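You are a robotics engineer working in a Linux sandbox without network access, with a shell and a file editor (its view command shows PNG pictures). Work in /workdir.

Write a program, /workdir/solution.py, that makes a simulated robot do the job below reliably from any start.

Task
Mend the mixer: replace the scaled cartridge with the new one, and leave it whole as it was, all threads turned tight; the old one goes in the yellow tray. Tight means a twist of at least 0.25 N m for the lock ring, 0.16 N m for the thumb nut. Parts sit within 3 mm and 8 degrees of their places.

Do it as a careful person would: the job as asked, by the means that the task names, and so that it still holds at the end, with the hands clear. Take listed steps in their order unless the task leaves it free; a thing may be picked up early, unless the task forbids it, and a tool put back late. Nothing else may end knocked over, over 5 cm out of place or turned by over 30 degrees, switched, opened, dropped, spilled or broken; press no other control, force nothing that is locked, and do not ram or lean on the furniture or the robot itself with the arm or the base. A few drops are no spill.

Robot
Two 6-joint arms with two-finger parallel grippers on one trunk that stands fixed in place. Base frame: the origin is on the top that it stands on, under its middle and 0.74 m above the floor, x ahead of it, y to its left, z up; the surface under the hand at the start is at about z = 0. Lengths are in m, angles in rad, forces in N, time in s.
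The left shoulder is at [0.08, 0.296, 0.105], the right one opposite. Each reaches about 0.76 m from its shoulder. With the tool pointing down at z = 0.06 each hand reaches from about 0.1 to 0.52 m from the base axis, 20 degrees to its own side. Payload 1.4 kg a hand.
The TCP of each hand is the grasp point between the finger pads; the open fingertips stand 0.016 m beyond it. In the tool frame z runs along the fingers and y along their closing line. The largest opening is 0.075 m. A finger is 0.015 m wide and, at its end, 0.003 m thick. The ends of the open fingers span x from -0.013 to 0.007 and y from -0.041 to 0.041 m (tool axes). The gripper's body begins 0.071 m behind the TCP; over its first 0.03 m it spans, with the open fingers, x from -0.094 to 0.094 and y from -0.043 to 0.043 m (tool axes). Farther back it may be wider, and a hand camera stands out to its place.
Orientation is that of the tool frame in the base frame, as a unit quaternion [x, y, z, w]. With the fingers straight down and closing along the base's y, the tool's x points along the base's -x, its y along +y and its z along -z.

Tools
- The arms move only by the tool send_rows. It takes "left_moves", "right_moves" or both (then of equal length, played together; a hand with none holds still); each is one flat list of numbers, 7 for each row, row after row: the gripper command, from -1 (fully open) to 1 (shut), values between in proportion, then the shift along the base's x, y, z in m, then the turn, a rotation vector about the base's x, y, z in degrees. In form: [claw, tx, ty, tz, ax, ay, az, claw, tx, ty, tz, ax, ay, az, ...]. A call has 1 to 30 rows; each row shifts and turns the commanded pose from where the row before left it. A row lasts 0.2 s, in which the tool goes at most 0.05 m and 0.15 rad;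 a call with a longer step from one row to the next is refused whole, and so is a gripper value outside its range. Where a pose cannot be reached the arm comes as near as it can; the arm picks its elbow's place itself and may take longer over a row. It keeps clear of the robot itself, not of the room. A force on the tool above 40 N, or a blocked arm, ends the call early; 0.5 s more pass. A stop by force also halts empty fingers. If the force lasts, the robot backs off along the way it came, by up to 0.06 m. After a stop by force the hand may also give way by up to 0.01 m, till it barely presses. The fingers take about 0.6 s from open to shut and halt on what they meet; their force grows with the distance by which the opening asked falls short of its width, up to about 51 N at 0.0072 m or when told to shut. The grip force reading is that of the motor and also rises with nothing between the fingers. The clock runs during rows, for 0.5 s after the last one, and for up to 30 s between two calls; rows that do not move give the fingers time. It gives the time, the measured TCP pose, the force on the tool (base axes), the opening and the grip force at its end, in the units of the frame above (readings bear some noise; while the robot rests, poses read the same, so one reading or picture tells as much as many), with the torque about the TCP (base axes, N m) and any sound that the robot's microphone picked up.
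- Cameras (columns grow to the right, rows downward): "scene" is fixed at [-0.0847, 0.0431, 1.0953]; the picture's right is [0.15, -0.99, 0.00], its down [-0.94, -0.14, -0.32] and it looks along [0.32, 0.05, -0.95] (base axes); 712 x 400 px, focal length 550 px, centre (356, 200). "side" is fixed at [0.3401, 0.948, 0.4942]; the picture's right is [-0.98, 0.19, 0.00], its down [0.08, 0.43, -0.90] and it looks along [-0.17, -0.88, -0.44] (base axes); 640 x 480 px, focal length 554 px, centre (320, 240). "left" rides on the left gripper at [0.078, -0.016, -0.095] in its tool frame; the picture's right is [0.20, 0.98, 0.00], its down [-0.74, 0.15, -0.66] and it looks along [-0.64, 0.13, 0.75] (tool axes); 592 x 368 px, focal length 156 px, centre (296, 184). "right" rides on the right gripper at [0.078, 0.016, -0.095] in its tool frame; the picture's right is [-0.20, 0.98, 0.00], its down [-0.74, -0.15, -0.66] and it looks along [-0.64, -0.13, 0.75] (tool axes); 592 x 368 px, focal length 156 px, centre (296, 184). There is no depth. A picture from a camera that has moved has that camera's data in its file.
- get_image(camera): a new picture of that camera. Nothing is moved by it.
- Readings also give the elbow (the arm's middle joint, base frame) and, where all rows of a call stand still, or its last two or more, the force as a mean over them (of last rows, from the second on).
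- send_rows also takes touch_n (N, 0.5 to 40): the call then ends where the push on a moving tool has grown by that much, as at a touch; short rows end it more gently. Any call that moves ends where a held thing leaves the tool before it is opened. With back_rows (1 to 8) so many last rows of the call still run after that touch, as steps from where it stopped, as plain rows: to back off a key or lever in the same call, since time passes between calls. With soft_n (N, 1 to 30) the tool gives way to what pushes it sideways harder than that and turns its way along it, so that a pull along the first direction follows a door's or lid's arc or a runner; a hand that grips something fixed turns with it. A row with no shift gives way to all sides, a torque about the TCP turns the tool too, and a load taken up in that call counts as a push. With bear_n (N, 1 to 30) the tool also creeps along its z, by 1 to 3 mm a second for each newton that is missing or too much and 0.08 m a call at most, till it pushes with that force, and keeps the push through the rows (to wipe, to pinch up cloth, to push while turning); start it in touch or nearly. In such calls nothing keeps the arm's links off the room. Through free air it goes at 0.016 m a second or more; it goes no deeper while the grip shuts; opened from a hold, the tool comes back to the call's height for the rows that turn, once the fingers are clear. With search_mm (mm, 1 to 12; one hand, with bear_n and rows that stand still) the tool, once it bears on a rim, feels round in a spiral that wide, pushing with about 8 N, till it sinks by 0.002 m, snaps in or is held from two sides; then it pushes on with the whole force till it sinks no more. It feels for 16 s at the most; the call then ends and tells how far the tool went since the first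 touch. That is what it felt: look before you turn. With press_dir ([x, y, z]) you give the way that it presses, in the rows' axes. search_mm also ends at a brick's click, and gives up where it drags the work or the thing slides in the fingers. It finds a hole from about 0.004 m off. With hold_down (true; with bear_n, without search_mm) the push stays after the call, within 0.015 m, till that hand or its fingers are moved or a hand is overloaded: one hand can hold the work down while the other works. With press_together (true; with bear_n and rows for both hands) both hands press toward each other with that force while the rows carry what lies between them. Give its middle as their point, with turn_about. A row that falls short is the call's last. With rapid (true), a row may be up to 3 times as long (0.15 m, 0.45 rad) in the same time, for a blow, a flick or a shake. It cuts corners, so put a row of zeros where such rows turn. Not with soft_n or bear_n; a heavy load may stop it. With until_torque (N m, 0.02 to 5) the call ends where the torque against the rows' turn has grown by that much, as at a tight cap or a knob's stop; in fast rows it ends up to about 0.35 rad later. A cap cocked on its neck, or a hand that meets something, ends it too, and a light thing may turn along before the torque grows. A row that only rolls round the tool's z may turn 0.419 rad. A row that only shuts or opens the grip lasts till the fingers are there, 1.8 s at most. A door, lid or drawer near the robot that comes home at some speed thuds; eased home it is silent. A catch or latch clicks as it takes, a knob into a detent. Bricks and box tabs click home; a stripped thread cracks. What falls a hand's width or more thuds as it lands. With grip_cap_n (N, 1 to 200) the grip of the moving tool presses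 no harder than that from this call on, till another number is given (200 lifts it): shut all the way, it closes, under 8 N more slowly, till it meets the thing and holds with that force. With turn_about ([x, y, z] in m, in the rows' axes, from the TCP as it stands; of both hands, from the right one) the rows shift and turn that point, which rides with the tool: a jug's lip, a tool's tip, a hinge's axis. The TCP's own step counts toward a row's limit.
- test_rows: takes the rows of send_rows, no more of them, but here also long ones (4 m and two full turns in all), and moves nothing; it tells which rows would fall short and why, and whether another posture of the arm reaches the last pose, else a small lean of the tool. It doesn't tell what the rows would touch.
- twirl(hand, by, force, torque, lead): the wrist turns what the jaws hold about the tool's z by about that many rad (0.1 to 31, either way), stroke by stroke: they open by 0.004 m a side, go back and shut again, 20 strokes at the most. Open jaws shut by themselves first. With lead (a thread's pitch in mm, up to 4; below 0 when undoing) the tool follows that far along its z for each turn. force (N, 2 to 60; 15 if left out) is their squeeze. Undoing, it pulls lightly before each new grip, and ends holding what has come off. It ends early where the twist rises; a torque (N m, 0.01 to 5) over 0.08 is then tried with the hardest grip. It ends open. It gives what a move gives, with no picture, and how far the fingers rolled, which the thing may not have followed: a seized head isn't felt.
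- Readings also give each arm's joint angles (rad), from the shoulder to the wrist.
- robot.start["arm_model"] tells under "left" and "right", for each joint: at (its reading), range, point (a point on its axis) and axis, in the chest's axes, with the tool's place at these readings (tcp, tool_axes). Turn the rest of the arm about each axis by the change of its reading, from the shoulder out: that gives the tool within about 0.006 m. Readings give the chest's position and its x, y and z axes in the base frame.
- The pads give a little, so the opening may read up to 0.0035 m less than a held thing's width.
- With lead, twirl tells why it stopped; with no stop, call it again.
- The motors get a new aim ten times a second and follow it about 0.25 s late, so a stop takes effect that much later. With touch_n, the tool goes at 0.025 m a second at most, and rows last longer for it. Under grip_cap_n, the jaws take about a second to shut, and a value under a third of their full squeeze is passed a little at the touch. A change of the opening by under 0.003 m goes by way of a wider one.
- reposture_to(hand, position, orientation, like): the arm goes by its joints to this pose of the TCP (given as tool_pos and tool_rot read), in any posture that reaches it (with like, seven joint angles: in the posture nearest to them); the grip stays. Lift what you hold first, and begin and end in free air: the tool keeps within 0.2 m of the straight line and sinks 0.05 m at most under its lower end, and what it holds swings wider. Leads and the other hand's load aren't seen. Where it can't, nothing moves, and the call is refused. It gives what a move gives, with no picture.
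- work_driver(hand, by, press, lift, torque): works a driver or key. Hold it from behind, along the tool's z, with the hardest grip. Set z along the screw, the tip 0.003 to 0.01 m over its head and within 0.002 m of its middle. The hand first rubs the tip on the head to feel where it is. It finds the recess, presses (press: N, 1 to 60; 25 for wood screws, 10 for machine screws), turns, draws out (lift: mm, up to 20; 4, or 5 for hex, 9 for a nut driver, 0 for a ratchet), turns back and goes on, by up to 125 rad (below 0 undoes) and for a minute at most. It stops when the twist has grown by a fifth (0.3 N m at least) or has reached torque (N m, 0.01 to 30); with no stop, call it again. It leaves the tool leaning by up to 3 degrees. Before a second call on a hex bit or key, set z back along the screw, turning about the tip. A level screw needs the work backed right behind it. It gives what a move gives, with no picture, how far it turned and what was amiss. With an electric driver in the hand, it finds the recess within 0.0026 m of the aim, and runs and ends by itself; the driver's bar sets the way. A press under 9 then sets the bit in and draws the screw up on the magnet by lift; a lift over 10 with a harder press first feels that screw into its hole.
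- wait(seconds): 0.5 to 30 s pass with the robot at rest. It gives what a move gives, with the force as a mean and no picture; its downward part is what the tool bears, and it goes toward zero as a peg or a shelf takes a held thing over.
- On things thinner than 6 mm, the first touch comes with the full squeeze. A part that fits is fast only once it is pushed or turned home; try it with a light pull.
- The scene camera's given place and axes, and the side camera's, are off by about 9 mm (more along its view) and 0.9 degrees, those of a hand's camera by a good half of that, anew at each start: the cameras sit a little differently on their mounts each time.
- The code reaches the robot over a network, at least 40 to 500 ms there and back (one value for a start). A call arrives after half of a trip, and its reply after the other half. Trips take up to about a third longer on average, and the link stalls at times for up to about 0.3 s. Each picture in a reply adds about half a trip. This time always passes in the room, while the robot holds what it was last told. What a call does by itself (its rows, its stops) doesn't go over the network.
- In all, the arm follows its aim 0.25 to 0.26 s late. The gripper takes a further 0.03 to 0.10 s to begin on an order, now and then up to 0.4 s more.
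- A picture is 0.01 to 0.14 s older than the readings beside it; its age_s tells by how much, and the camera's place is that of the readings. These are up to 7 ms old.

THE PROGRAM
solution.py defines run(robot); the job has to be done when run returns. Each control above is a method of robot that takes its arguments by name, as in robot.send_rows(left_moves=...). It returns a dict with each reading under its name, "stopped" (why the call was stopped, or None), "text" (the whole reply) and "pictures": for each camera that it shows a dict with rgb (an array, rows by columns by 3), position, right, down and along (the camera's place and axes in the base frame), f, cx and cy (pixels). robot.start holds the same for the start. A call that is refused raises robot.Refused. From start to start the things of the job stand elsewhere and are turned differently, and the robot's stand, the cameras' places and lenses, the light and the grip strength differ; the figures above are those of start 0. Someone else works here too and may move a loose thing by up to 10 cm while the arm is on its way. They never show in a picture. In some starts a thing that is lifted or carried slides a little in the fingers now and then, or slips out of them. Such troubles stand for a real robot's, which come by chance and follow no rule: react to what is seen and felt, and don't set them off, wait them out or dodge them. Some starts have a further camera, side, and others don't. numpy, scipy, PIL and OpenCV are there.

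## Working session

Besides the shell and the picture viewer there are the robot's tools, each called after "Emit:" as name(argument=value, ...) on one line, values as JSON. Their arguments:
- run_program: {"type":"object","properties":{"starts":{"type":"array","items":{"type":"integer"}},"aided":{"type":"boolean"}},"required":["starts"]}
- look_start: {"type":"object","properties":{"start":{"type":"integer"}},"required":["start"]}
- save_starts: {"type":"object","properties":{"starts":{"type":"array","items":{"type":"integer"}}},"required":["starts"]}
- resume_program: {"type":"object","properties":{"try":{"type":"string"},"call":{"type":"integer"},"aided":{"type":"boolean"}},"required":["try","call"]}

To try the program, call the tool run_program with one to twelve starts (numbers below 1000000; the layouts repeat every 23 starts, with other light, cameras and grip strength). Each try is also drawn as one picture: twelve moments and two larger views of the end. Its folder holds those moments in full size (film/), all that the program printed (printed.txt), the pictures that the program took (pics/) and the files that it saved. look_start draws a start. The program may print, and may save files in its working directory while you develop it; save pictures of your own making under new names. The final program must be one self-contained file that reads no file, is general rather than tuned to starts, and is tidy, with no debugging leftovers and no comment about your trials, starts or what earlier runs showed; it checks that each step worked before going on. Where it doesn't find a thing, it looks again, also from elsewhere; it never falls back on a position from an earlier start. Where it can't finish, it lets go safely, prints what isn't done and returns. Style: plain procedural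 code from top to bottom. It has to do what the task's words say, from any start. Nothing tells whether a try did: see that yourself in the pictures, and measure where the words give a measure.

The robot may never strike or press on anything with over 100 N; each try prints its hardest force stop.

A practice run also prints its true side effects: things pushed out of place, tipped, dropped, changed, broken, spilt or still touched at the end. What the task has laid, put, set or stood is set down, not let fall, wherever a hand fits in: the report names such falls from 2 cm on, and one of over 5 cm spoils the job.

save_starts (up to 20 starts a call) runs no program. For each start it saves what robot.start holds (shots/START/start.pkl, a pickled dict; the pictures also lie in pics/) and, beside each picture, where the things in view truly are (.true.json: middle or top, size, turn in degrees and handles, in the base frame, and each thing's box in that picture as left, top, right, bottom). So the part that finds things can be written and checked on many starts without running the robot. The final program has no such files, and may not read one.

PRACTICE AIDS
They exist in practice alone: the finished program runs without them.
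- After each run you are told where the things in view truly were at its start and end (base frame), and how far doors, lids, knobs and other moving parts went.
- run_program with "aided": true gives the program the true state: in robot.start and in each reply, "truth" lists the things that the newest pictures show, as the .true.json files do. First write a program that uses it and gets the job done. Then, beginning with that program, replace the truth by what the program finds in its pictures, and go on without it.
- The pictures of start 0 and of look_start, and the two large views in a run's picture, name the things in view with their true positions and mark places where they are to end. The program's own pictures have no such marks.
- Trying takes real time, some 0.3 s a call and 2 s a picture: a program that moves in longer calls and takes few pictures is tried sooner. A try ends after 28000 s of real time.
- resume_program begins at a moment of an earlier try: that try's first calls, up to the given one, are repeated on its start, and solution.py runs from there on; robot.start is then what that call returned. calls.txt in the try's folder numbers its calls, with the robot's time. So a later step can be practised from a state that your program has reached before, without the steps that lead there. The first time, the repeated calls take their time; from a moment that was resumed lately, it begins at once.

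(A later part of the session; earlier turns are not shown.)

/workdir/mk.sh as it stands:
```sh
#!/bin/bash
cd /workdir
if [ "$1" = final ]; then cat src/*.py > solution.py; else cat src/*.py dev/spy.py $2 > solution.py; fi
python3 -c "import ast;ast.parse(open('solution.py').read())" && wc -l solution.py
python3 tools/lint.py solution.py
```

Emit:
run_program(starts=[2070,2071,2072,2073,2074,2075,2077,2079,2082,2086,2089,2091], aided=true)

```text
start 2070: the program ran to its end; ended at 1112 s after 699 calls; force stops 0; side effects: mt old was dropped, not set down; picture: runs/044_start2070/film.png
truly, at the start (base frame, m): new cartridge middle [0.136, 0.072, 0.043], turned 43.0 degrees; mixer handle middle [0.208, 0.2, 0.136], turned -90.0 degrees; cover dome middle [0.24, 0.2, 0.109], turned -90.0 degrees; thumb nut middle [0.24, 0.2, 0.154], turned -90.0 degrees; yellow tray top [0.35, 0.03, 0.004], turned -160.0 degrees; leaflet middle [0.476, 0.382, 0.133], turned -74.0 degrees; scrap tray middle [0.35, 0.03, 0.013], turned -160.0 degrees
truly, at the end (base frame, m): new cartridge middle [0.136, 0.072, 0.043], turned 43.0 degrees; limit collar middle [0.115, 0.66, 0.005], turned 67.0 degrees; mixer handle middle [0.177, 0.617, 0.007], turned -21.0 degrees; lock ring middle [0.139, 0.747, 0.008], turned 118.0 degrees; cover dome middle [0.029, 0.633, 0.017], turned 82.0 degrees; thumb nut middle [0.261, 0.242, 0.03], turned -14.0 degrees; scaled cartridge middle [0.231, 0.342, 0.018], turned -168.0 degrees; yellow tray top [0.35, 0.03, 0.004], turned -160.0 degrees; leaflet middle [0.476, 0.382, 0.133], turned -74.0 degrees; scrap tray middle [0.35, 0.03, 0.013], turned -160.0 degrees
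M 138 the thumb nut was dropped
M 145 the thumb nut is out of reach
M 187 the thumb nut is not to be seen
LOST thumb nut thumb nut [0.26, 0.242, 0.03] yaw -14.0 tilt 0 age 0
M 230 the cover dome was dropped
M 328 the limit collar was dropped
M 475 the lock ring was dropped
M 575 the lock ring slipped out of the fingers
M 645 the old cartridge was dropped
M 696 the hand is caught
LOST old cartridge old cartridge [0.198, 0.252, 0.168] yaw -91.0 tilt 38 age 0
Traceback (most recent call last):
  File "solution.py", line 1803, in run
    if not ok: print("LOST", part.name, _where(part)); part.place = None; let_go(FULL_OPENING); now.decoys = []
                                                                          ~~~~~~^^^^^^^^^^^^^^
  File "solution.py", line 1696, in _g
    try: r = f(*a, **k)
             ~^^^^^^^^^
  File "solution.py", line 1141, in let_go
    rise()
    ~~~~^^
  File "solution.py", line 309, in rise
    raise Stuck("the hand is caught")
<run_path>.Stuck: the hand is caught

start 2071: the program ran to its end; ended at 1661 s after 1042 calls; force stops 0; side effects: none; picture: runs/044_start2071/film.png
truly, at the start (base frame, m): new cartridge middle [0.16, 0.007, 0.043], turned -179.0 degrees; mixer handle middle [0.308, 0.15, 0.136], turned -90.0 degrees; cover dome middle [0.34, 0.15, 0.109], turned -90.0 degrees; thumb nut middle [0.34, 0.15, 0.154], turned -90.0 degrees; yellow tray top [0.227, -0.153, 0.004], turned -1.0 degrees; scrap tray middle [0.227, -0.153, 0.013], turned -1.0 degrees; leaflet middle [0.63, 0.463, 0.133], turned -89.0 degrees
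truly, at the end (base frame, m): new cartridge middle [0.16, 0.007, 0.043], turned -179.0 degrees; limit collar middle [0.787, 0.111, 0.015], turned -21.0 degrees; mixer handle middle [0.155, 0.63, 0.007], turned -18.0 degrees; lock ring middle [0.091, 0.696, 0.008], turned 99.0 degrees; cover dome middle [0.005, 0.637, 0.017], turned 88.0 degrees; thumb nut middle [0.069, 0.562, 0.008], turned 12.0 degrees; scaled cartridge middle [0.344, -0.009, 0.043], turned 152.0 degrees; yellow tray top [0.227, -0.153, 0.004], turned -1.0 degrees; scrap tray middle [0.227, -0.153, 0.013], turned -1.0 degrees
M 127 the thumb nut was dropped
M 267 the thumb nut is not to be seen
M 346 the arm cannot get to [0.08 0.57 0.02]
LOST thumb nut thumb nut [0.069, 0.564, 0.024] yaw 12.0 tilt 2 age 0
M 365 the handle was dropped
M 431 the arm cannot get to [0.03 0.56 0.02]
M 498 the cover dome was dropped
M 638 the limit collar was dropped
M 681 the limit collar is out of reach
M 711 the limit collar is out of reach
LOST limit collar limit collar [0.388, 0.086, 0.037] yaw 153.0 tilt 90 age 0
M 764 the lock ring was dropped
M 813 the arm cannot get to [0.03 0.55 0.02]
M 891 the old cartridge was dropped
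M 1025 the old cartridge cannot be picked up
M 1039 the old cartridge is out of reach
LOST old cartridge old cartridge [0.344, -0.009, 0.043] yaw 152.0 tilt 0 age 0

start 2072: the program ran to its end; ended at 1650 s after 980 calls; force stops 0; side effects: none; picture: runs/044_start2072/film.png
truly, at the start (base frame, m): new cartridge middle [0.253, 0.122, 0.043], turned -122.0 degrees; mixer handle middle [0.309, 0.256, 0.136], turned -103.0 degrees; cover dome middle [0.34, 0.25, 0.109], turned -90.0 degrees; thumb nut middle [0.34, 0.25, 0.154], turned -93.0 degrees; yellow tray top [0.334, -0.095, 0.004], turned -52.0 degrees; scrap tray middle [0.334, -0.095, 0.013], turned -52.0 degrees; leaflet middle [0.604, 0.61, 0.133], turned -103.0 degrees
truly, at the end (base frame, m): new cartridge middle [0.253, 0.122, 0.043], turned -122.0 degrees; limit collar middle [0.105, 0.655, 0.005], turned 58.0 degrees; mixer handle middle [0.255, 0.294, 0.01], turned 22.0 degrees; lock ring middle [0.018, 0.643, 0.008], turned 83.0 degrees; cover dome middle [0.181, 0.618, 0.017], turned -171.0 degrees; thumb nut middle [0.356, 0.187, 0.03], turned -3.0 degrees; scaled cartridge middle [0.378, 0.224, 0.065], turned -82.0 degrees; yellow tray top [0.334, -0.095, 0.004], turned -52.0 degrees; scrap tray middle [0.334, -0.095, 0.013], turned -52.0 degrees
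M 130 the thumb nut was dropped
M 137 the thumb nut is out of reach
M 179 the thumb nut is not to be seen
LOST thumb nut thumb nut [0.356, 0.187, 0.03] yaw -3.0 tilt 0 age 0
M 195 the handle was dropped
M 342 the handle cannot be stood up
LOST handle handle [0.277, 0.306, 0.028] yaw -35.0 tilt 90 age 0
M 359 the cover dome was dropped
M 558 the limit collar was dropped
M 697 the lock ring was dropped
M 791 the old cartridge was dropped
M 978 the old cartridge cannot be stood up
LOST old cartridge old cartridge [0.378, 0.224, 0.065] yaw -82.0 tilt 0 age 13

start 2073: the program ran to its end; ended at 1456 s after 733 calls; force stops 0; side effects: none; picture: runs/044_start2073/film.png
truly, at the start (base frame, m): new cartridge middle [0.159, 0.041, 0.043], turned 97.0 degrees; mixer handle middle [0.258, 0.15, 0.136], turned -90.0 degrees; cover dome middle [0.29, 0.15, 0.109], turned -90.0 degrees; thumb nut middle [0.29, 0.15, 0.154], turned -90.0 degrees; yellow tray top [0.172, -0.124, 0.004], turned -125.0 degrees; leaflet middle [0.463, 0.473, 0.133], turned -89.0 degrees; scrap tray middle [0.172, -0.124, 0.013], turned -125.0 degrees
truly, at the end (base frame, m): 
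M 128 the thumb nut was dropped
M 221 the handle was dropped
M 246 the handle is out of reach
M 255 the handle is out of reach
LOST handle handle [0.29, 0.198, 0.029] yaw -90.0 tilt 11 age 0
M 272 the cover dome was dropped
M 393 the limit collar was dropped
M 448 the limit collar is not to be seen
M 490 the limit collar is not to be seen
LOST limit collar limit collar [0.328, 0.123, 0.027] yaw 26.0 tilt 180 age 22
M 542 the lock ring was dropped
M 654 the old cartridge was dropped

start 2074: the program ran to its end; ended at 1730 s after 909 calls; force stops 0; side effects: mt old was dropped, not set down; picture: runs/044_start2074/film.png
truly, at the start (base frame, m): new cartridge middle [0.268, 0.161, 0.043], turned 77.0 degrees; mixer handle middle [0.309, 0.256, 0.136], turned -103.0 degrees; cover dome middle [0.34, 0.25, 0.109], turned -90.0 degrees; thumb nut middle [0.34, 0.25, 0.154], turned -93.0 degrees; yellow tray top [0.274, 0.046, 0.004], turned -85.0 degrees; scrap tray middle [0.274, 0.046, 0.013], turned -85.0 degrees; leaflet middle [0.643, 0.561, 0.133], turned -96.0 degrees
truly, at the end (base frame, m): new cartridge middle [0.268, 0.161, 0.043], turned 77.0 degrees; limit collar middle [0.105, 0.743, 0.005], turned 67.0 degrees; mixer handle middle [0.155, 0.636, 0.007], turned -15.0 degrees; lock ring middle [0.027, 0.741, 0.008], turned 110.0 degrees; cover dome middle [0.024, 0.631, 0.017], turned 51.0 degrees; thumb nut middle [0.098, 0.657, 0.008], turned 172.0 degrees; scaled cartridge middle [0.183, 0.226, 0.017], turned -104.0 degrees; yellow tray top [0.274, 0.046, 0.004], turned -85.0 degrees; scrap tray middle [0.274, 0.046, 0.013], turned -85.0 degrees
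M 129 the thumb nut was dropped
M 269 the thumb nut cannot be picked up
M 443 the cover dome was dropped
M 581 the limit collar was dropped
M 635 the arm cannot get to [0.08 0.57 0.02]
M 747 the lock ring was dropped
M 787 the arm cannot get to [0.08 0.56 0.02]
M 873 the old cartridge was dropped
M 898 the old cartridge is out of reach
M 907 the old cartridge is out of reach
LOST old cartridge old cartridge [0.183, 0.226, 0.017] yaw -104.0 tilt 90 age 0

start 2075: the program ran to its end; ended at 1868 s after 1079 calls; force stops 0; side effects: none; picture: runs/044_start2075/film.png
truly, at the start (base frame, m): new cartridge middle [0.153, 0.063, 0.043], turned 59.0 degrees; mixer handle middle [0.258, 0.15, 0.136], turned -90.0 degrees; cover dome middle [0.29, 0.15, 0.109], turned -90.0 degrees; thumb nut middle [0.29, 0.15, 0.154], turned -90.0 degrees; yellow tray top [0.283, -0.192, 0.004], turned -70.0 degrees; leaflet middle [0.577, 0.334, 0.133], turned -78.0 degrees; scrap tray middle [0.283, -0.192, 0.013], turned -70.0 degrees
truly, at the end (base frame, m): new cartridge middle [0.153, 0.063, 0.043], turned 59.0 degrees; mixer handle middle [0.2, 0.611, 0.007], turned -21.0 degrees; cover dome middle [0.04, 0.622, 0.017], turned -118.0 degrees; thumb nut middle [0.265, 0.086, 0.03], turned -2.0 degrees; scaled cartridge middle [0.281, -0.188, 0.047], turned -146.0 degrees; yellow tray top [0.283, -0.192, 0.004], turned -70.0 degrees; scrap tray middle [0.283, -0.192, 0.013], turned -70.0 degrees
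M 123 the thumb nut was dropped
M 176 the thumb nut is not to be seen
M 228 the thumb nut is not to be seen
LOST thumb nut thumb nut [0.273, 0.085, 0.03] yaw -5.0 tilt 0 age 0
M 267 the cover dome was dropped
M 460 the limit collar was dropped
M 645 the lock ring was dropped
M 713 the lock ring slipped out of the fingers
M 898 the old cartridge was dropped
M 973 the old cartridge slipped out of the fingers

start 2077: the program ran to its end; ended at 1294 s after 768 calls; force stops 0; side effects: none; picture: runs/044_start2077/film.png
truly, at the start (base frame, m): new cartridge middle [0.191, 0.152, 0.043], turned -133.0 degrees; mixer handle middle [0.258, 0.2, 0.136], turned -90.0 degrees; cover dome middle [0.29, 0.2, 0.109], turned -90.0 degrees; thumb nut middle [0.29, 0.2, 0.154], turned -90.0 degrees; yellow tray top [0.194, -0.118, 0.004], turned -104.0 degrees; leaflet middle [0.57, 0.496, 0.133], turned -104.0 degrees; scrap tray middle [0.194, -0.118, 0.013], turned -104.0 degrees
truly, at the end (base frame, m): new cartridge middle [0.191, 0.152, 0.043], turned -133.0 degrees; limit collar middle [-0.013, 0.733, 0.005], turned 22.0 degrees; mixer handle middle [0.169, 0.631, 0.007], turned -19.0 degrees; lock ring middle [0.136, 0.751, 0.008], turned 79.0 degrees; cover dome middle [0.029, 0.628, 0.017], turned -158.0 degrees; thumb nut middle [0.101, 0.666, 0.008], turned 149.0 degrees; scaled cartridge middle [0.195, -0.117, 0.047], turned -174.0 degrees; yellow tray top [0.194, -0.118, 0.004], turned -104.0 degrees; scrap tray middle [0.194, -0.118, 0.013], turned -104.0 degrees
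M 122 the thumb nut was dropped
M 236 the cover dome was dropped
M 436 the limit collar was dropped
M 567 the lock ring was dropped
M 620 the arm cannot get to [0.08 0.55 0.02]
M 670 the lock ring slipped out of the fingers
LOST lock ring lock ring [0.136, 0.751, 0.008] yaw 79.0 tilt 0 age 0
M 691 the old cartridge was dropped

start 2079: the program ran to its end; ended at 1156 s after 659 calls; force stops 0; side effects: none; picture: runs/044_start2079/film.png
truly, at the start (base frame, m): new cartridge middle [0.15, 0.11, 0.043], turned 139.0 degrees; mixer handle middle [0.308, 0.15, 0.136], turned -90.0 degrees; cover dome middle [0.34, 0.15, 0.109], turned -90.0 degrees; thumb nut middle [0.34, 0.15, 0.154], turned -90.0 degrees; yellow tray top [0.263, -0.071, 0.004], turned -100.0 degrees; leaflet middle [0.506, 0.518, 0.133], turned -88.0 degrees; scrap tray middle [0.263, -0.071, 0.013], turned -100.0 degrees
truly, at the end (base frame, m): new cartridge middle [0.15, 0.11, 0.043], turned 139.0 degrees; limit collar middle [0.092, 0.663, 0.005], turned 51.0 degrees; mixer handle middle [0.167, 0.625, 0.007], turned -19.0 degrees; lock ring middle [0.143, 0.746, 0.008], turned -15.0 degrees; cover dome middle [0.009, 0.631, 0.017], turned 67.0 degrees; thumb nut middle [0.355, 0.206, 0.03], turned -2.0 degrees; scaled cartridge middle [0.267, -0.074, 0.047], turned -138.0 degrees; yellow tray top [0.263, -0.071, 0.004], turned -100.0 degrees; scrap tray middle [0.263, -0.071, 0.013], turned -100.0 degrees
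M 127 the thumb nut was dropped
M 146 the thumb nut is out of reach
M 170 the thumb nut is out of reach
LOST thumb nut thumb nut [0.355, 0.206, 0.03] yaw -2.0 tilt 0 age 0
M 209 the cover dome was dropped
M 306 the limit collar was dropped
M 437 the lock ring was dropped
M 536 the old cartridge was dropped

start 2082: the program ran to its end; ended at 1148 s after 696 calls; force stops 0; side effects: none; picture: runs/044_start2082/film.png
truly, at the start (base frame, m): new cartridge middle [0.245, -0.127, 0.043], turned 129.0 degrees; mixer handle middle [0.308, 0.15, 0.136], turned -90.0 degrees; cover dome middle [0.34, 0.15, 0.109], turned -90.0 degrees; thumb nut middle [0.34, 0.15, 0.154], turned -90.0 degrees; yellow tray top [0.387, -0.093, 0.004], turned -106.0 degrees; leaflet middle [0.57, 0.364, 0.133], turned -94.0 degrees; scrap tray middle [0.387, -0.093, 0.013], turned -106.0 degrees
truly, at the end (base frame, m): new cartridge middle [0.242, -0.131, 0.043], turned 126.0 degrees; limit collar middle [0.107, 0.655, 0.005], turned -69.0 degrees; mixer handle middle [0.173, 0.631, 0.007], turned -18.0 degrees; lock ring middle [0.143, 0.742, 0.008], turned 87.0 degrees; cover dome middle [0.021, 0.626, 0.017], turned -139.0 degrees; thumb nut middle [0.347, 0.085, 0.03], turned -6.0 degrees; scaled cartridge middle [0.389, -0.098, 0.047], turned -139.0 degrees; yellow tray top [0.387, -0.093, 0.004], turned -107.0 degrees; scrap tray middle [0.387, -0.093, 0.013], turned -107.0 degrees
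M 126 the thumb nut was dropped
M 145 the thumb nut is out of reach
M 187 the thumb nut is not to be seen
LOST thumb nut thumb nut [0.346, 0.086, 0.03] yaw -7.0 tilt 0 age 0
M 225 the cover dome was dropped
M 348 the limit collar was dropped
M 487 the lock ring was dropped
M 580 the old cartridge was dropped

start 2086: the program ran to its end; ended at 1373 s after 703 calls; force stops 0; side effects: none; picture: runs/044_start2086/film.png
truly, at the start (base frame, m): new cartridge middle [0.225, 0.051, 0.043], turned 17.0 degrees; mixer handle middle [0.308, 0.15, 0.136], turned -90.0 degrees; cover dome middle [0.34, 0.15, 0.109], turned -90.0 degrees; thumb nut middle [0.34, 0.15, 0.154], turned -90.0 degrees; yellow tray top [0.245, -0.128, 0.004], turned 111.0 degrees; scrap tray middle [0.245, -0.128, 0.013], turned 111.0 degrees; leaflet middle [0.652, 0.427, 0.133], turned -90.0 degrees
truly, at the end (base frame, m): new cartridge middle [0.225, 0.051, 0.043], turned 17.0 degrees; limit collar middle [0.113, 0.658, 0.005], turned 51.0 degrees; mixer handle middle [0.177, 0.621, 0.007], turned -19.0 degrees; lock ring middle [0.151, 0.742, 0.008], turned 89.0 degrees; cover dome middle [0.017, 0.627, 0.017], turned 68.0 degrees; thumb nut middle [0.337, 0.083, 0.03], turned -8.0 degrees; scaled cartridge middle [0.245, -0.126, 0.047], turned -161.0 degrees; yellow tray top [0.245, -0.128, 0.004], turned 111.0 degrees; scrap tray middle [0.245, -0.128, 0.013], turned 111.0 degrees
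M 128 the thumb nut was dropped
M 147 the thumb nut is out of reach
M 189 the thumb nut is not to be seen
LOST thumb nut thumb nut [0.337, 0.083, 0.03] yaw -8.0 tilt 0 age 0
M 203 the handle slipped out of the fingers
M 288 the cover dome was dropped
M 379 the limit collar was dropped
M 505 the lock ring was dropped
M 614 the old cartridge was dropped

start 2089: the program ran to its end; ended at 1323 s after 775 calls; force stops 0; side effects: none; picture: runs/044_start2089/film.png
truly, at the start (base frame, m): new cartridge middle [0.188, -0.01, 0.043], turned 117.0 degrees; mixer handle middle [0.308, 0.15, 0.136], turned -90.0 degrees; cover dome middle [0.34, 0.15, 0.109], turned -90.0 degrees; thumb nut middle [0.34, 0.15, 0.154], turned -90.0 degrees; yellow tray top [0.26, -0.167, 0.004], turned -58.0 degrees; scrap tray middle [0.26, -0.167, 0.013], turned -58.0 degrees; leaflet middle [0.607, 0.407, 0.133], turned -79.0 degrees
truly, at the end (base frame, m): new cartridge middle [0.188, -0.01, 0.043], turned 117.0 degrees; limit collar middle [0.062, 0.748, 0.005], turned 88.0 degrees; mixer handle middle [0.158, 0.639, 0.007], turned -18.0 degrees; lock ring middle [0.084, 0.625, 0.008], turned 61.0 degrees; cover dome middle [0.013, 0.625, 0.017], turned 48.0 degrees; thumb nut middle [0.098, 0.674, 0.008], turned 169.0 degrees; scaled cartridge middle [0.257, -0.161, 0.047], turned 88.0 degrees; yellow tray top [0.26, -0.167, 0.004], turned -58.0 degrees; scrap tray middle [0.26, -0.167, 0.013], turned -58.0 degrees
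M 128 the thumb nut was dropped
M 194 the arm cannot get to [0.08 0.57 0.02]
M 290 the cover dome was dropped
M 360 the limit collar was dropped
M 404 the arm cannot get to [0.08 0.56 0.02]
M 520 the lock ring was dropped
M 561 the arm cannot get to [0.09 0.56 0.02]
M 678 the old cartridge was dropped

start 2091: the program ran to its end; ended at 1231 s after 702 calls; force stops 0; side effects: none; picture: runs/044_start2091/film.png
truly, at the start (base frame, m): new cartridge middle [0.2, -0.112, 0.043], turned -21.0 degrees; mixer handle middle [0.208, 0.1, 0.136], turned -90.0 degrees; cover dome middle [0.24, 0.1, 0.109], turned -90.0 degrees; thumb nut middle [0.24, 0.1, 0.154], turned -90.0 degrees; yellow tray top [0.367, -0.223, 0.004], turned -64.0 degrees; scrap tray middle [0.367, -0.223, 0.013], turned -64.0 degrees; leaflet middle [0.448, 0.475, 0.133], turned -88.0 degrees
truly, at the end (base frame, m): new cartridge middle [0.2, -0.112, 0.043], turned -21.0 degrees; limit collar middle [0.102, 0.645, 0.005], turned 44.0 degrees; mixer handle middle [0.169, 0.627, 0.007], turned -19.0 degrees; lock ring middle [0.124, 0.73, 0.008], turned 114.0 degrees; cover dome middle [0.01, 0.621, 0.017], turned -21.0 degrees; thumb nut middle [0.245, 0.16, 0.03], turned 4.0 degrees; scaled cartridge middle [0.371, -0.215, 0.047], turned -75.0 degrees; yellow tray top [0.367, -0.223, 0.004], turned -64.0 degrees; scrap tray middle [0.367, -0.223, 0.013], turned -64.0 degrees
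M 137 the thumb nut was dropped
M 149 the thumb nut is out of reach
M 161 the thumb nut is out of reach
LOST thumb nut thumb nut [0.245, 0.16, 0.03] yaw 4.0 tilt 0 age 0
M 201 the cover dome was dropped
M 339 the limit collar was dropped
M 501 the lock ring was dropped
M 657 the old cartridge was dropped
```

```bash
cd /workdir && grep -h -B14 "cannot get to" runs/044_start2089/trace.txt | cut -c1-230 | head -70
```

```text
 175    track thumb nut/0 n=31 share 0.84 score 0.00 x [381.3,206.4,20.8] size -0.006 true-est [-13.3,-0.8,1.2] yaw 0 tilt 0 age 0
 175    inspect thumb nut/0 n=31 share 0.84 score 0.00 x [381.3,206.4,20.8] size -0.006 true-est [-13.3,-0.8,1.2] yaw 0 tilt 0 age 0
 175    take thumb nut t=308
 175     choose_grip [-90.0, 37.0, 0.045] roll -74
 177     track thumb nut/0 n=13 share 0.52 score 0.00 x [379.5,205.7,22.3] size -0.016 true-est [-0.3,-11.5,-0.3] yaw 0 tilt 0 age 0
 180     press_down True z 28.3 F [3.4, 0.9, 8.6] 
 181     feel_table z 23.0 lowest 25.0 thumb nut/0 n=13 share 0.52 score 0.00 x [379.2,207.0,23.0] size -0.020 true-est [0.9,-11.2,-1.0] yaw 0 tilt 0 age 0
 184     track thumb nut/0 n=17 share 0.77 score 0.00 x [379.5,207.1,23.5] size -0.017 true-est [1.1,-11.5,-1.5] yaw 0 tilt 0 age 0
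 185     close_on True w 0.0236 f 51 hand [378.9,206.5,29.2]
 185     hold [4.0,0.0,4.2] HELD true-est [1.2,-12.9,-1.5] yaw 0 tilt 0 age 0
 186    park  t=326
 189     free_spot [78.9,569.4,0.0]
 190     !! ['set_down', 'travel', 'follow', 'send'] None ["left hand out of reach, approached as far as the arm can: row 13 (row 13: the arm would meet the robot's body; short by 0.005 m and 0.0 rad)"]
 193     !! ['set_down', 'travel', 'follow', 'send'] None ["left hand out of reach, approached as far as the arm can: row 8 (row 8: the arm would meet the robot's body; short by 0.005 m and 0.0 rad)"]
 194     RAISE Mishap the arm cannot get to [0.08 0.57 0.02]
--
 384    track limit collar/0 n=52 share 0.95 score 0.00 x [377.9,207.8,24.7] size 0.051 true-est [-11.9,-1.1,-2.2] yaw 0 tilt 0 age 0
 384    inspect limit collar/0 n=52 share 0.95 score 0.00 x [377.9,207.8,24.7] size 0.051 true-est [-11.9,-1.1,-2.2] yaw 0 tilt 0 age 0
 384    take limit collar t=648
 384     choose_grip [-90.0, 37.0, 0.05] roll -74
 386     track limit collar/0 n=33 share 0.77 score 0.00 x [376.2,207.5,23.5] size 0.050 true-est [0.4,-10.2,-1.0] yaw 0 tilt 0 age 0
 389     press_down True z 28.5 F [1.0, 0.3, 7.1] 
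 390     feel_table z 23.5 lowest 25.0 limit collar/0 n=33 share 0.77 score 0.00 x [376.2,207.4,23.5] size 0.050 true-est [0.4,-10.2,-1.0] yaw 0 tilt 0 age 0
 394     track limit collar/0 n=30 share 0.71 score 0.00 x [378.0,207.5,22.9] size 0.048 true-est [0.5,-12.0,-0.4] yaw 0 tilt 0 age 0
 395     close_on True w 0.0281 f 51 hand [375.1,206.5,28.4]
 395     hold [4.2,0.0,3.7] HELD true-est [0.5,-12.1,-0.4] yaw 0 tilt 0 age 0
 396    park  t=666
 399     free_spot [78.2,559.5,0.0]
 400     !! ['set_down', 'travel', 'follow', 'send'] None ["left hand out of reach, approached as far as the arm can: row 13 (row 13: the arm would meet the robot's body; short by 0.009 m and 0.0 rad)"]
 403     !! ['set_down', 'travel', 'follow', 'send'] None ["left hand out of reach, approached as far as the arm can: row 8 (row 8: the arm would meet the robot's body; short by 0.009 m and 0.0 rad)"]
 404     RAISE Mishap the arm cannot get to [0.08 0.56 0.02]
--
 542    track lock ring/0 n=49 share 0.72 score 0.00 x [325.1,213.4,20.6] size -0.014 true-est [-14.0,1.9,1.4] yaw 0 tilt 0 age 0
 542    inspect lock ring/0 n=49 share 0.72 score 0.00 x [325.1,213.4,20.6] size -0.014 true-est [-14.0,1.9,1.4] yaw 0 tilt 0 age 0
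 542    take lock ring t=944
 542     choose_grip [-50.0, 37.0, 0.07] roll -32
 544     track lock ring/0 n=43 share 0.67 score 0.00 x [322.2,213.6,21.4] size -0.013 true-est [-6.9,-8.8,0.6] yaw 0 tilt 0 age 0
 547     press_down True z 24.7 F [-3.0, 0.6, 12.4] 
 548     feel_table z 20.5 lowest 21.4 lock ring/0 n=43 share 0.67 score 0.00 x [323.4,212.7,20.5] size -0.006 true-est [-8.2,-9.2,1.5] yaw 0 tilt 0 age 0
 551     track lock ring/0 n=42 share 0.70 score 0.00 x [324.8,212.0,22.3] size -0.007 true-est [-9.6,-9.9,-0.3] yaw 0 tilt 0 age 0
 552     close_on True w 0.0474 f 51 hand [325.5,214.0,29.1]
 552     hold [3.2,-0.0,6.1] HELD true-est [-7.7,-9.4,0.7] yaw 0 tilt 1 age 0
 553    park  t=960
 556     free_spot [87.3,558.7,0.0]
 557     !! ['set_down', 'travel', 'follow', 'send'] None ["left hand out of reach, approached as far as the arm can: row 13 (row 13: the arm would meet the robot's body; short by 0.008 m and 0.0 rad)"]
 560     !! ['set_down', 'travel', 'follow', 'send'] None ["left hand out of reach, approached as far as the arm can: row 8 (row 8: the arm would meet the robot's body; short by 0.008 m and 0.0 rad)"]
 561     RAISE Mishap the arm cannot get to [0.09 0.56 0.02]
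```

```bash
cd /workdir && grep -H "!!" runs/044_*/trace.txt | cut -c10-260 | head -50
```

```text
start2070/trace.txt: 226   !! ['lift_off', 'go', 'follow', 'send'] None ['heard: pop']
start2070/trace.txt: 475   !! ['take_off', 'grip', 'follow', 'send'] None ['heard: thud']
start2070/trace.txt: 575     !! ['rise', 'go', 'follow', 'send'] stopped in row 9 (left hand): the held thing left the tool; the commanded pose is now the measured one ['stopped in row 9 (left hand): the held thing left the tool; the commanded pose is
start2070/trace.txt: 696     !! ['rise', 'go', 'follow', 'send'] None ['left hand out of reach, approached as far as the arm can: row 11 (row 11: joint 4, 6 at its end (1 is at the shoulder); short by 0.002 m and 0.122 rad)']
start2070/trace.txt: 698  !! ['let_go', 'grip', 'follow', 'send'] None ['heard: thud']
start2070/trace.txt: 699  !! ['rise', 'go', 'follow', 'send'] None ['left hand out of reach, approached as far as the arm can: row 1 (row 1: joint 6 at its end (1 is at the shoulder); short by 0.002 m and 0.105 rad)']
start2071/trace.txt: 342     !! ['set_down', 'travel', 'follow', 'send'] None ["left hand out of reach, approached as far as the arm can: row 13 (row 13: the arm would meet the robot's body; short by 0.008 m and 0.0 rad)"]
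start2071/trace.txt: 345     !! ['set_down', 'travel', 'follow', 'send'] None ["left hand out of reach, approached as far as the arm can: row 8 (row 8: the arm would meet the robot's body; short by 0.008 m and 0.0 rad)"]
start2071/trace.txt: 427     !! ['set_down', 'travel', 'follow', 'send'] None ["left hand out of reach, approached as far as the arm can: row 15 (row 15: the arm would meet the robot's body; short by 0.012 m and 0.0 rad)"]
start2071/trace.txt: 430     !! ['set_down', 'travel', 'follow', 'send'] None ["left hand out of reach, approached as far as the arm can: row 7 (row 7: the arm would meet the robot's body; short by 0.012 m and 0.0 rad)"]
start2071/trace.txt: 494   !! ['lift_off', 'go', 'follow', 'send'] None ['heard: pop']
start2071/trace.txt: 498   !! ['take_off', 'grip', 'follow', 'send'] None ['heard: thud']
start2071/trace.txt: 638   !! ['take_off', 'grip', 'follow', 'send'] None ['heard: thud']
start2071/trace.txt: 809     !! ['set_down', 'travel', 'follow', 'send'] None ["left hand out of reach, approached as far as the arm can: row 14 (row 14: the arm would meet the robot's body; short by 0.009 m and 0.0 rad)"]
start2071/trace.txt: 812     !! ['set_down', 'travel', 'follow', 'send'] None ["left hand out of reach, approached as far as the arm can: row 8 (row 8: the arm would meet the robot's body; short by 0.009 m and 0.0 rad)"]
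start2072/trace.txt: 355   !! ['lift_off', 'go', 'follow', 'send'] None ['heard: pop']
start2072/trace.txt: 558   !! ['take_off', 'grip', 'follow', 'send'] None ['heard: thud']
start2073/trace.txt: 221   !! ['take_off', 'grip', 'follow', 'send'] None ['heard: thud']
start2073/trace.txt: 268   !! ['lift_off', 'go', 'follow', 'send'] None ['heard: pop']
start2073/trace.txt: 542   !! ['take_off', 'grip', 'follow', 'send'] None ['heard: thud']
start2074/trace.txt: 129   !! ['take_off', 'grip', 'follow', 'send'] None ['heard: thud']
start2074/trace.txt: 439   !! ['lift_off', 'go', 'follow', 'send'] None ['heard: pop']
start2074/trace.txt: 443   !! ['take_off', 'grip', 'follow', 'send'] None ['heard: thud']
start2074/trace.txt: 631     !! ['set_down', 'travel', 'follow', 'send'] None ["left hand out of reach, approached as far as the arm can: row 13 (row 13: the arm would meet the robot's body; short by 0.005 m and 0.0 rad)"]
start2074/trace.txt: 634     !! ['set_down', 'travel', 'follow', 'send'] None ["left hand out of reach, approached as far as the arm can: row 8 (row 8: the arm would meet the robot's body; short by 0.006 m and 0.0 rad)"]
start2074/trace.txt: 783     !! ['set_down', 'travel', 'follow', 'send'] None ["left hand out of reach, approached as far as the arm can: row 13 (row 13: the arm would meet the robot's body; short by 0.008 m and 0.0 rad)"]
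start2074/trace.txt: 786     !! ['set_down', 'travel', 'follow', 'send'] None ["left hand out of reach, approached as far as the arm can: row 8 (row 8: the arm would meet the robot's body; short by 0.008 m and 0.0 rad)"]
start2075/trace.txt: 263   !! ['lift_off', 'go', 'follow', 'send'] None ['heard: pop']
start2075/trace.txt: 713     !! ['rise', 'go', 'follow', 'send'] stopped in row 12 (left hand): the held thing left the tool; the commanded pose is now the measured one ['stopped in row 12 (left hand): the held thing left the tool; the commanded pose 
start2075/trace.txt: 973     !! ['rise', 'go', 'follow', 'send'] stopped in row 10 (left hand): the held thing left the tool; the commanded pose is now the measured one ['stopped in row 10 (left hand): the held thing left the tool; the commanded pose 
start2077/trace.txt: 232   !! ['lift_off', 'go', 'follow', 'send'] None ['heard: pop']
start2077/trace.txt: 616     !! ['set_down', 'travel', 'follow', 'send'] None ["left hand out of reach, approached as far as the arm can: row 13 (row 13: the arm would meet the robot's body; short by 0.006 m and 0.0 rad)"]
start2077/trace.txt: 619     !! ['set_down', 'travel', 'follow', 'send'] None ["left hand out of reach, approached as far as the arm can: row 8 (row 8: the arm would meet the robot's body; short by 0.005 m and 0.0 rad)"]
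start2077/trace.txt: 670     !! ['rise', 'go', 'follow', 'send'] stopped in row 9 (left hand): the held thing left the tool; the commanded pose is now the measured one ['stopped in row 9 (left hand): the held thing left the tool; the commanded pose is
start2079/trace.txt: 127   !! ['take_off', 'grip', 'follow', 'send'] None ['heard: thud']
start2079/trace.txt: 205   !! ['lift_off', 'go', 'follow', 'send'] None ['heard: pop']
start2079/trace.txt: 246     !! ['press_down', 'go', 'follow', 'send'] None ["left hand out of reach, approached as far as the arm can: row 1 (row 1: the arm would meet the robot's body; short by 0.004 m and 0.017 rad)"]
start2079/trace.txt: 247     !! ['press_down', 'go', 'follow', 'send'] None ["left hand out of reach, approached as far as the arm can: row 1 (row 1: the arm would meet the robot's body; short by 0.009 m and 0.017 rad)"]
start2082/trace.txt: 221   !! ['lift_off', 'go', 'follow', 'send'] None ['heard: pop']
start2082/trace.txt: 348   !! ['take_off', 'grip', 'follow', 'send'] None ['heard: thud']
start2086/trace.txt: 203   !! ['lift_off', 'go', 'follow', 'send'] stopped in row 6 (left hand): the held thing left the tool; the commanded pose is now the measured one ['stopped in row 6 (left hand): the held thing left the tool; the commanded pose 
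start2086/trace.txt: 284   !! ['lift_off', 'go', 'follow', 'send'] None ['heard: pop']
start2089/trace.txt: 190     !! ['set_down', 'travel', 'follow', 'send'] None ["left hand out of reach, approached as far as the arm can: row 13 (row 13: the arm would meet the robot's body; short by 0.005 m and 0.0 rad)"]
start2089/trace.txt: 193     !! ['set_down', 'travel', 'follow', 'send'] None ["left hand out of reach, approached as far as the arm can: row 8 (row 8: the arm would meet the robot's body; short by 0.005 m and 0.0 rad)"]
start2089/trace.txt: 286   !! ['lift_off', 'go', 'follow', 'send'] None ['heard: pop']
start2089/trace.txt: 400     !! ['set_down', 'travel', 'follow', 'send'] None ["left hand out of reach, approached as far as the arm can: row 13 (row 13: the arm would meet the robot's body; short by 0.009 m and 0.0 rad)"]
start2089/trace.txt: 403     !! ['set_down', 'travel', 'follow', 'send'] None ["left hand out of reach, approached as far as the arm can: row 8 (row 8: the arm would meet the robot's body; short by 0.009 m and 0.0 rad)"]
start2089/trace.txt: 557     !! ['set_down', 'travel', 'follow', 'send'] None ["left hand out of reach, approached as far as the arm can: row 13 (row 13: the arm would meet the robot's body; short by 0.008 m and 0.0 rad)"]
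start2089/trace.txt: 560     !! ['set_down', 'travel', 'follow', 'send'] None ["left hand out of reach, approached as far as the arm can: row 8 (row 8: the arm would meet the robot's body; short by 0.008 m and 0.0 rad)"]
start2091/trace.txt: 197   !! ['lift_off', 'go', 'follow', 'send'] None ['heard: pop']
```

```bash
cd /workdir && f(){ awk -v a=$2 -v b=$3 '$1>=a && $1<=b' runs/044_start$1/trace.txt | grep -v "search PLATE none\|locate\|press_down" | cut -c1-200; }; f 2071 891 1042 | head -90
```

```text
 891   RAISE Mishap the old cartridge was dropped
 891  recover old cartridge t=1426
 894   let_go old cartridge [0.344, -0.009, 0.043] yaw 152.0 tilt 0 age 0
 903   close_on False w 0.0002 f 38 hand [-0.2,0.1,115.8]
 906   let_go old cartridge [0.344, -0.009, 0.043] yaw 152.0 tilt 0 age 0
 906   stand_up old cartridge t=1443
 910    recognise 1 [0.93, 0.88] old cartridge/0 n=0 share 0.00 score 0.93 x [357.4,-11.0,0.0] size 0.000 true-est [-11.2,-4.8,0.0] yaw -118 tilt 0 age 0
 910    recognise 1 [0.94, 0.89] old cartridge/0 n=0 share 0.00 score 0.94 x [358.4,-12.0,0.0] size 0.000 true-est [-12.6,-4.5,0.0] yaw -118 tilt 0 age 0
 910    recognise 1 [0.93, 0.89] old cartridge/0 n=0 share 0.00 score 0.93 x [359.4,-13.0,0.0] size 0.000 true-est [-13.9,-4.2,0.0] yaw -118 tilt 0 age 0
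 910    search old cartridge/0 n=0 share 0.00 score 0.94 x [358.4,-12.0,0.0] size 0.000 true-est [-12.6,-4.5,0.0] yaw -118 tilt 0 age 0
 910    choose_grip [-50.0, 21.0, 0.04] roll -4
 917    recognise 3 [0.96, 0.76] old cartridge/0 n=0 share 0.00 score 0.96 x [358.4,-10.0,0.0] size 0.000 true-est [-12.6,3.2,0.0] yaw -118 tilt 0 age 0
 917    track old cartridge/0 n=87 share 0.65 score 0.00 x [358.8,-12.3,-2.1] size -0.006 true-est [-12.6,5.5,2.1] yaw -118 tilt 0 age 0
 917    track old cartridge/0 n=101 share 0.74 score 0.00 x [359.2,-11.2,-3.1] size 0.004 true-est [-13.3,4.6,3.1] yaw -118 tilt 0 age 0
 917    track old cartridge/0 n=97 share 0.73 score 0.00 x [359.4,-9.8,-2.1] size -0.004 true-est [-13.7,3.2,2.1] yaw -118 tilt 0 age 0
 917    inspect old cartridge/0 n=97 share 0.73 score 0.00 x [359.4,-9.8,-2.1] size -0.004 true-est [-13.7,3.2,2.1] yaw -118 tilt 0 age 0
 917  discard old cartridge t=1461
 921   see_tray [224.0,-150.0,0.0] true [0.227, -0.153, 0.013]
 921   fetch old cartridge t=1470
 925    search old cartridge/0 n=0 share 0.00 score 0.69 x [291.4,-115.0,0.0] size 0.000 true-est [-39.0,112.4,0.0] yaw -118 tilt 0 age 0
 925    choose_grip [-60.0, 21.0, 0.04] roll 1
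 930    recognise 2 [0.67] old cartridge/0 n=0 share 0.00 score 0.67 x [293.4,-119.0,0.0] size 0.000 true-est [-121.3,-10.0,0.0] yaw -118 tilt 0 age 1
 930    track none
 930    track none
 930    inspect old cartridge/0 n=0 share 0.00 score 0.67 x [293.4,-119.0,0.0] size 0.000 true-est [-121.3,-10.0,0.0] yaw -118 tilt 0 age 1
 930    take old cartridge t=1484
 930     choose_grip [-60.0, 21.0, 0.04] roll 1
 932     track none
 937     track none
 938     close_on False w 0.0000 f 40 hand [295.3,-118.9,47.4]
 941     let_go old cartridge [0.344, -0.009, 0.043] yaw 152.0 tilt 0 age 0
 945    search none old cartridge [0.344, -0.009, 0.043] yaw 152.0 tilt 0 age 0
 948    search old cartridge/0 n=0 share 0.00 score 0.65 x [289.4,-111.0,0.0] size 0.000 true-est [-19.3,114.7,0.0] yaw -118 tilt 0 age 0
 948    choose_grip [-80.0, 21.0, 0.04] roll -19
 953    recognise 2 [0.68] old cartridge/0 n=0 share 0.00 score 0.68 x [285.4,-118.5,0.0] size 0.000 true-est [19.1,123.4,0.0] yaw -118 tilt 0 age 0
 953    track old cartridge/0 n=30 share 0.23 score 0.00 x [288.0,-125.3,-3.9] size -0.013 true-est [14.3,128.9,3.9] yaw -118 tilt 0 age 0
 953    track none
 953    inspect old cartridge/0 n=30 share 0.23 score 0.00 x [288.0,-125.3,-3.9] size -0.013 true-est [14.3,128.9,3.9] yaw -118 tilt 0 age 0
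 953    take old cartridge t=1518
 953     choose_grip [-80.0, 21.0, 0.04] roll -18
 955     track none
 958     track none
 959     close_on False w 0.0000 f 40 hand [286.7,-125.9,43.3]
 962     let_go old cartridge [0.344, -0.009, 0.043] yaw 152.0 tilt 0 age 0
 966    search none old cartridge [0.344, -0.009, 0.043] yaw 152.0 tilt 0 age 0
 969    search old cartridge/0 n=0 share 0.00 score 0.65 x [290.4,-116.0,0.0] size 0.000 true-est [-25.1,117.7,0.0] yaw -118 tilt 0 age 0
 969    choose_grip [-40.0, 21.0, 0.04] roll 21
 974    recognise 2 [0.7] old cartridge/0 n=0 share 0.00 score 0.70 x [289.9,-119.0,0.0] size 0.000 true-est [-118.0,35.5,0.0] yaw -118 tilt 0 age 1
 974    track none
 974    track old cartridge/0 n=28 share 0.21 score 0.00 x [294.3,-122.0,-0.1] size -0.001 true-est [-120.1,30.6,0.1] yaw -118 tilt 0 age 1
 974    inspect old cartridge/0 n=28 share 0.21 score 0.00 x [294.3,-122.0,-0.1] size -0.001 true-est [-120.1,30.6,0.1] yaw -118 tilt 0 age 1
 974    take old cartridge t=1551
 974     choose_grip [-40.0, 21.0, 0.04] roll 21
 976     track none
 979     track none
 980     close_on False w 0.0000 f 40 hand [295.3,-121.6,45.9]
 983     let_go old cartridge [0.344, -0.009, 0.043] yaw 152.0 tilt 0 age 0
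 987    search none old cartridge [0.344, -0.009, 0.043] yaw 152.0 tilt 0 age 0
 990    search old cartridge/0 n=0 share 0.00 score 0.65 x [291.4,-117.0,0.0] size 0.000 true-est [-24.9,118.2,0.0] yaw -118 tilt 0 age 0
 990    choose_grip [-100.0, 21.0, 0.04] roll -39
 995    recognise 2 [0.71] old cartridge/0 n=0 share 0.00 score 0.71 x [290.4,-120.0,0.0] size 0.000 true-est [-29.4,120.3,0.0] yaw -118 tilt 0 age 0
 995    track old cartridge/0 n=27 share 0.21 score 0.00 x [293.0,-123.6,-1.4] size -0.005 true-est [-33.7,121.4,1.4] yaw -118 tilt 0 age 0
 995    track none
 995    inspect old cartridge/0 n=27 share 0.21 score 0.00 x [293.0,-123.6,-1.4] size -0.005 true-est [-33.7,121.4,1.4] yaw -118 tilt 0 age 0
 995    take old cartridge t=1584
 995     choose_grip [-100.0, 21.0, 0.04] roll -39
 997     track old cartridge/0 n=29 share 0.20 score 0.00 x [293.7,-121.0,0.4] size -0.003 true-est [-119.2,31.6,-0.4] yaw -118 tilt 0 age 1
1000     track none
1001     close_on False w 0.0000 f 41 hand [292.8,-121.6,45.2]
1004     let_go old cartridge [0.344, -0.009, 0.043] yaw 152.0 tilt 0 age 0
1008    search none old cartridge [0.344, -0.009, 0.043] yaw 152.0 tilt 0 age 0
1011    search old cartridge/0 n=0 share 0.00 score 0.66 x [290.4,-109.0,0.0] size 0.000 true-est [-18.9,112.5,0.0] yaw -118 tilt 0 age 0
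1011    choose_grip [-20.0, 21.0, 0.04] roll 41
1016    recognise 2 [0.68] old cartridge/0 n=0 share 0.00 score 0.68 x [286.9,-117.0,0.0] size 0.000 true-est [-96.4,76.2,0.0] yaw -118 tilt 0 age 0
1016    track none
1016    track old cartridge/0 n=31 share 0.26 score 0.00 x [292.3,-126.1,-7.8] size -0.025 true-est [-106.2,72.4,7.8] yaw -118 tilt 0 age 0
1016    inspect old cartridge/0 n=31 share 0.26 score 0.00 x [292.3,-126.1,-7.8] size -0.025 true-est [-106.2,72.4,7.8] yaw -118 tilt 0 age 0
1016    take old cartridge t=1617
1016     choose_grip [-20.0, 21.0, 0.04] roll 41
1018     track none
1021     track none
1022     close_on False w 0.0002 f 40 hand [292.8,-125.1,37.6]
1025     let_go old cartridge [0.344, -0.009, 0.043] yaw 152.0 tilt 0 age 0
1025    RAISE Mishap the old cartridge cannot be picked up
1025  recover old cartridge t=1632
1027   let_go old cartridge [0.344, -0.009, 0.043] yaw 152.0 tilt 0 age 0
1027   stand_up old cartridge t=1634
1031    search none old cartridge [0.344, -0.009, 0.043] yaw 152.0 tilt 0 age 0
1034    recognise 1 [0.65, 0.83] old cartridge/90 n=0 share 0.00 score 0.83 x [298.3,-146.5,0.0] size 0.000 true-est [-18.5,107.4,24.3] yaw 142 tilt 0 age 0
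1034    recognise 1 [0.65, 0.84] old cartridge/90 n=0 share 0.00 score 0.84 x [299.3,-148.5,0.0] size 0.000 true-est [-20.6,108.3,24.3] yaw 142 tilt 0 age 0
```

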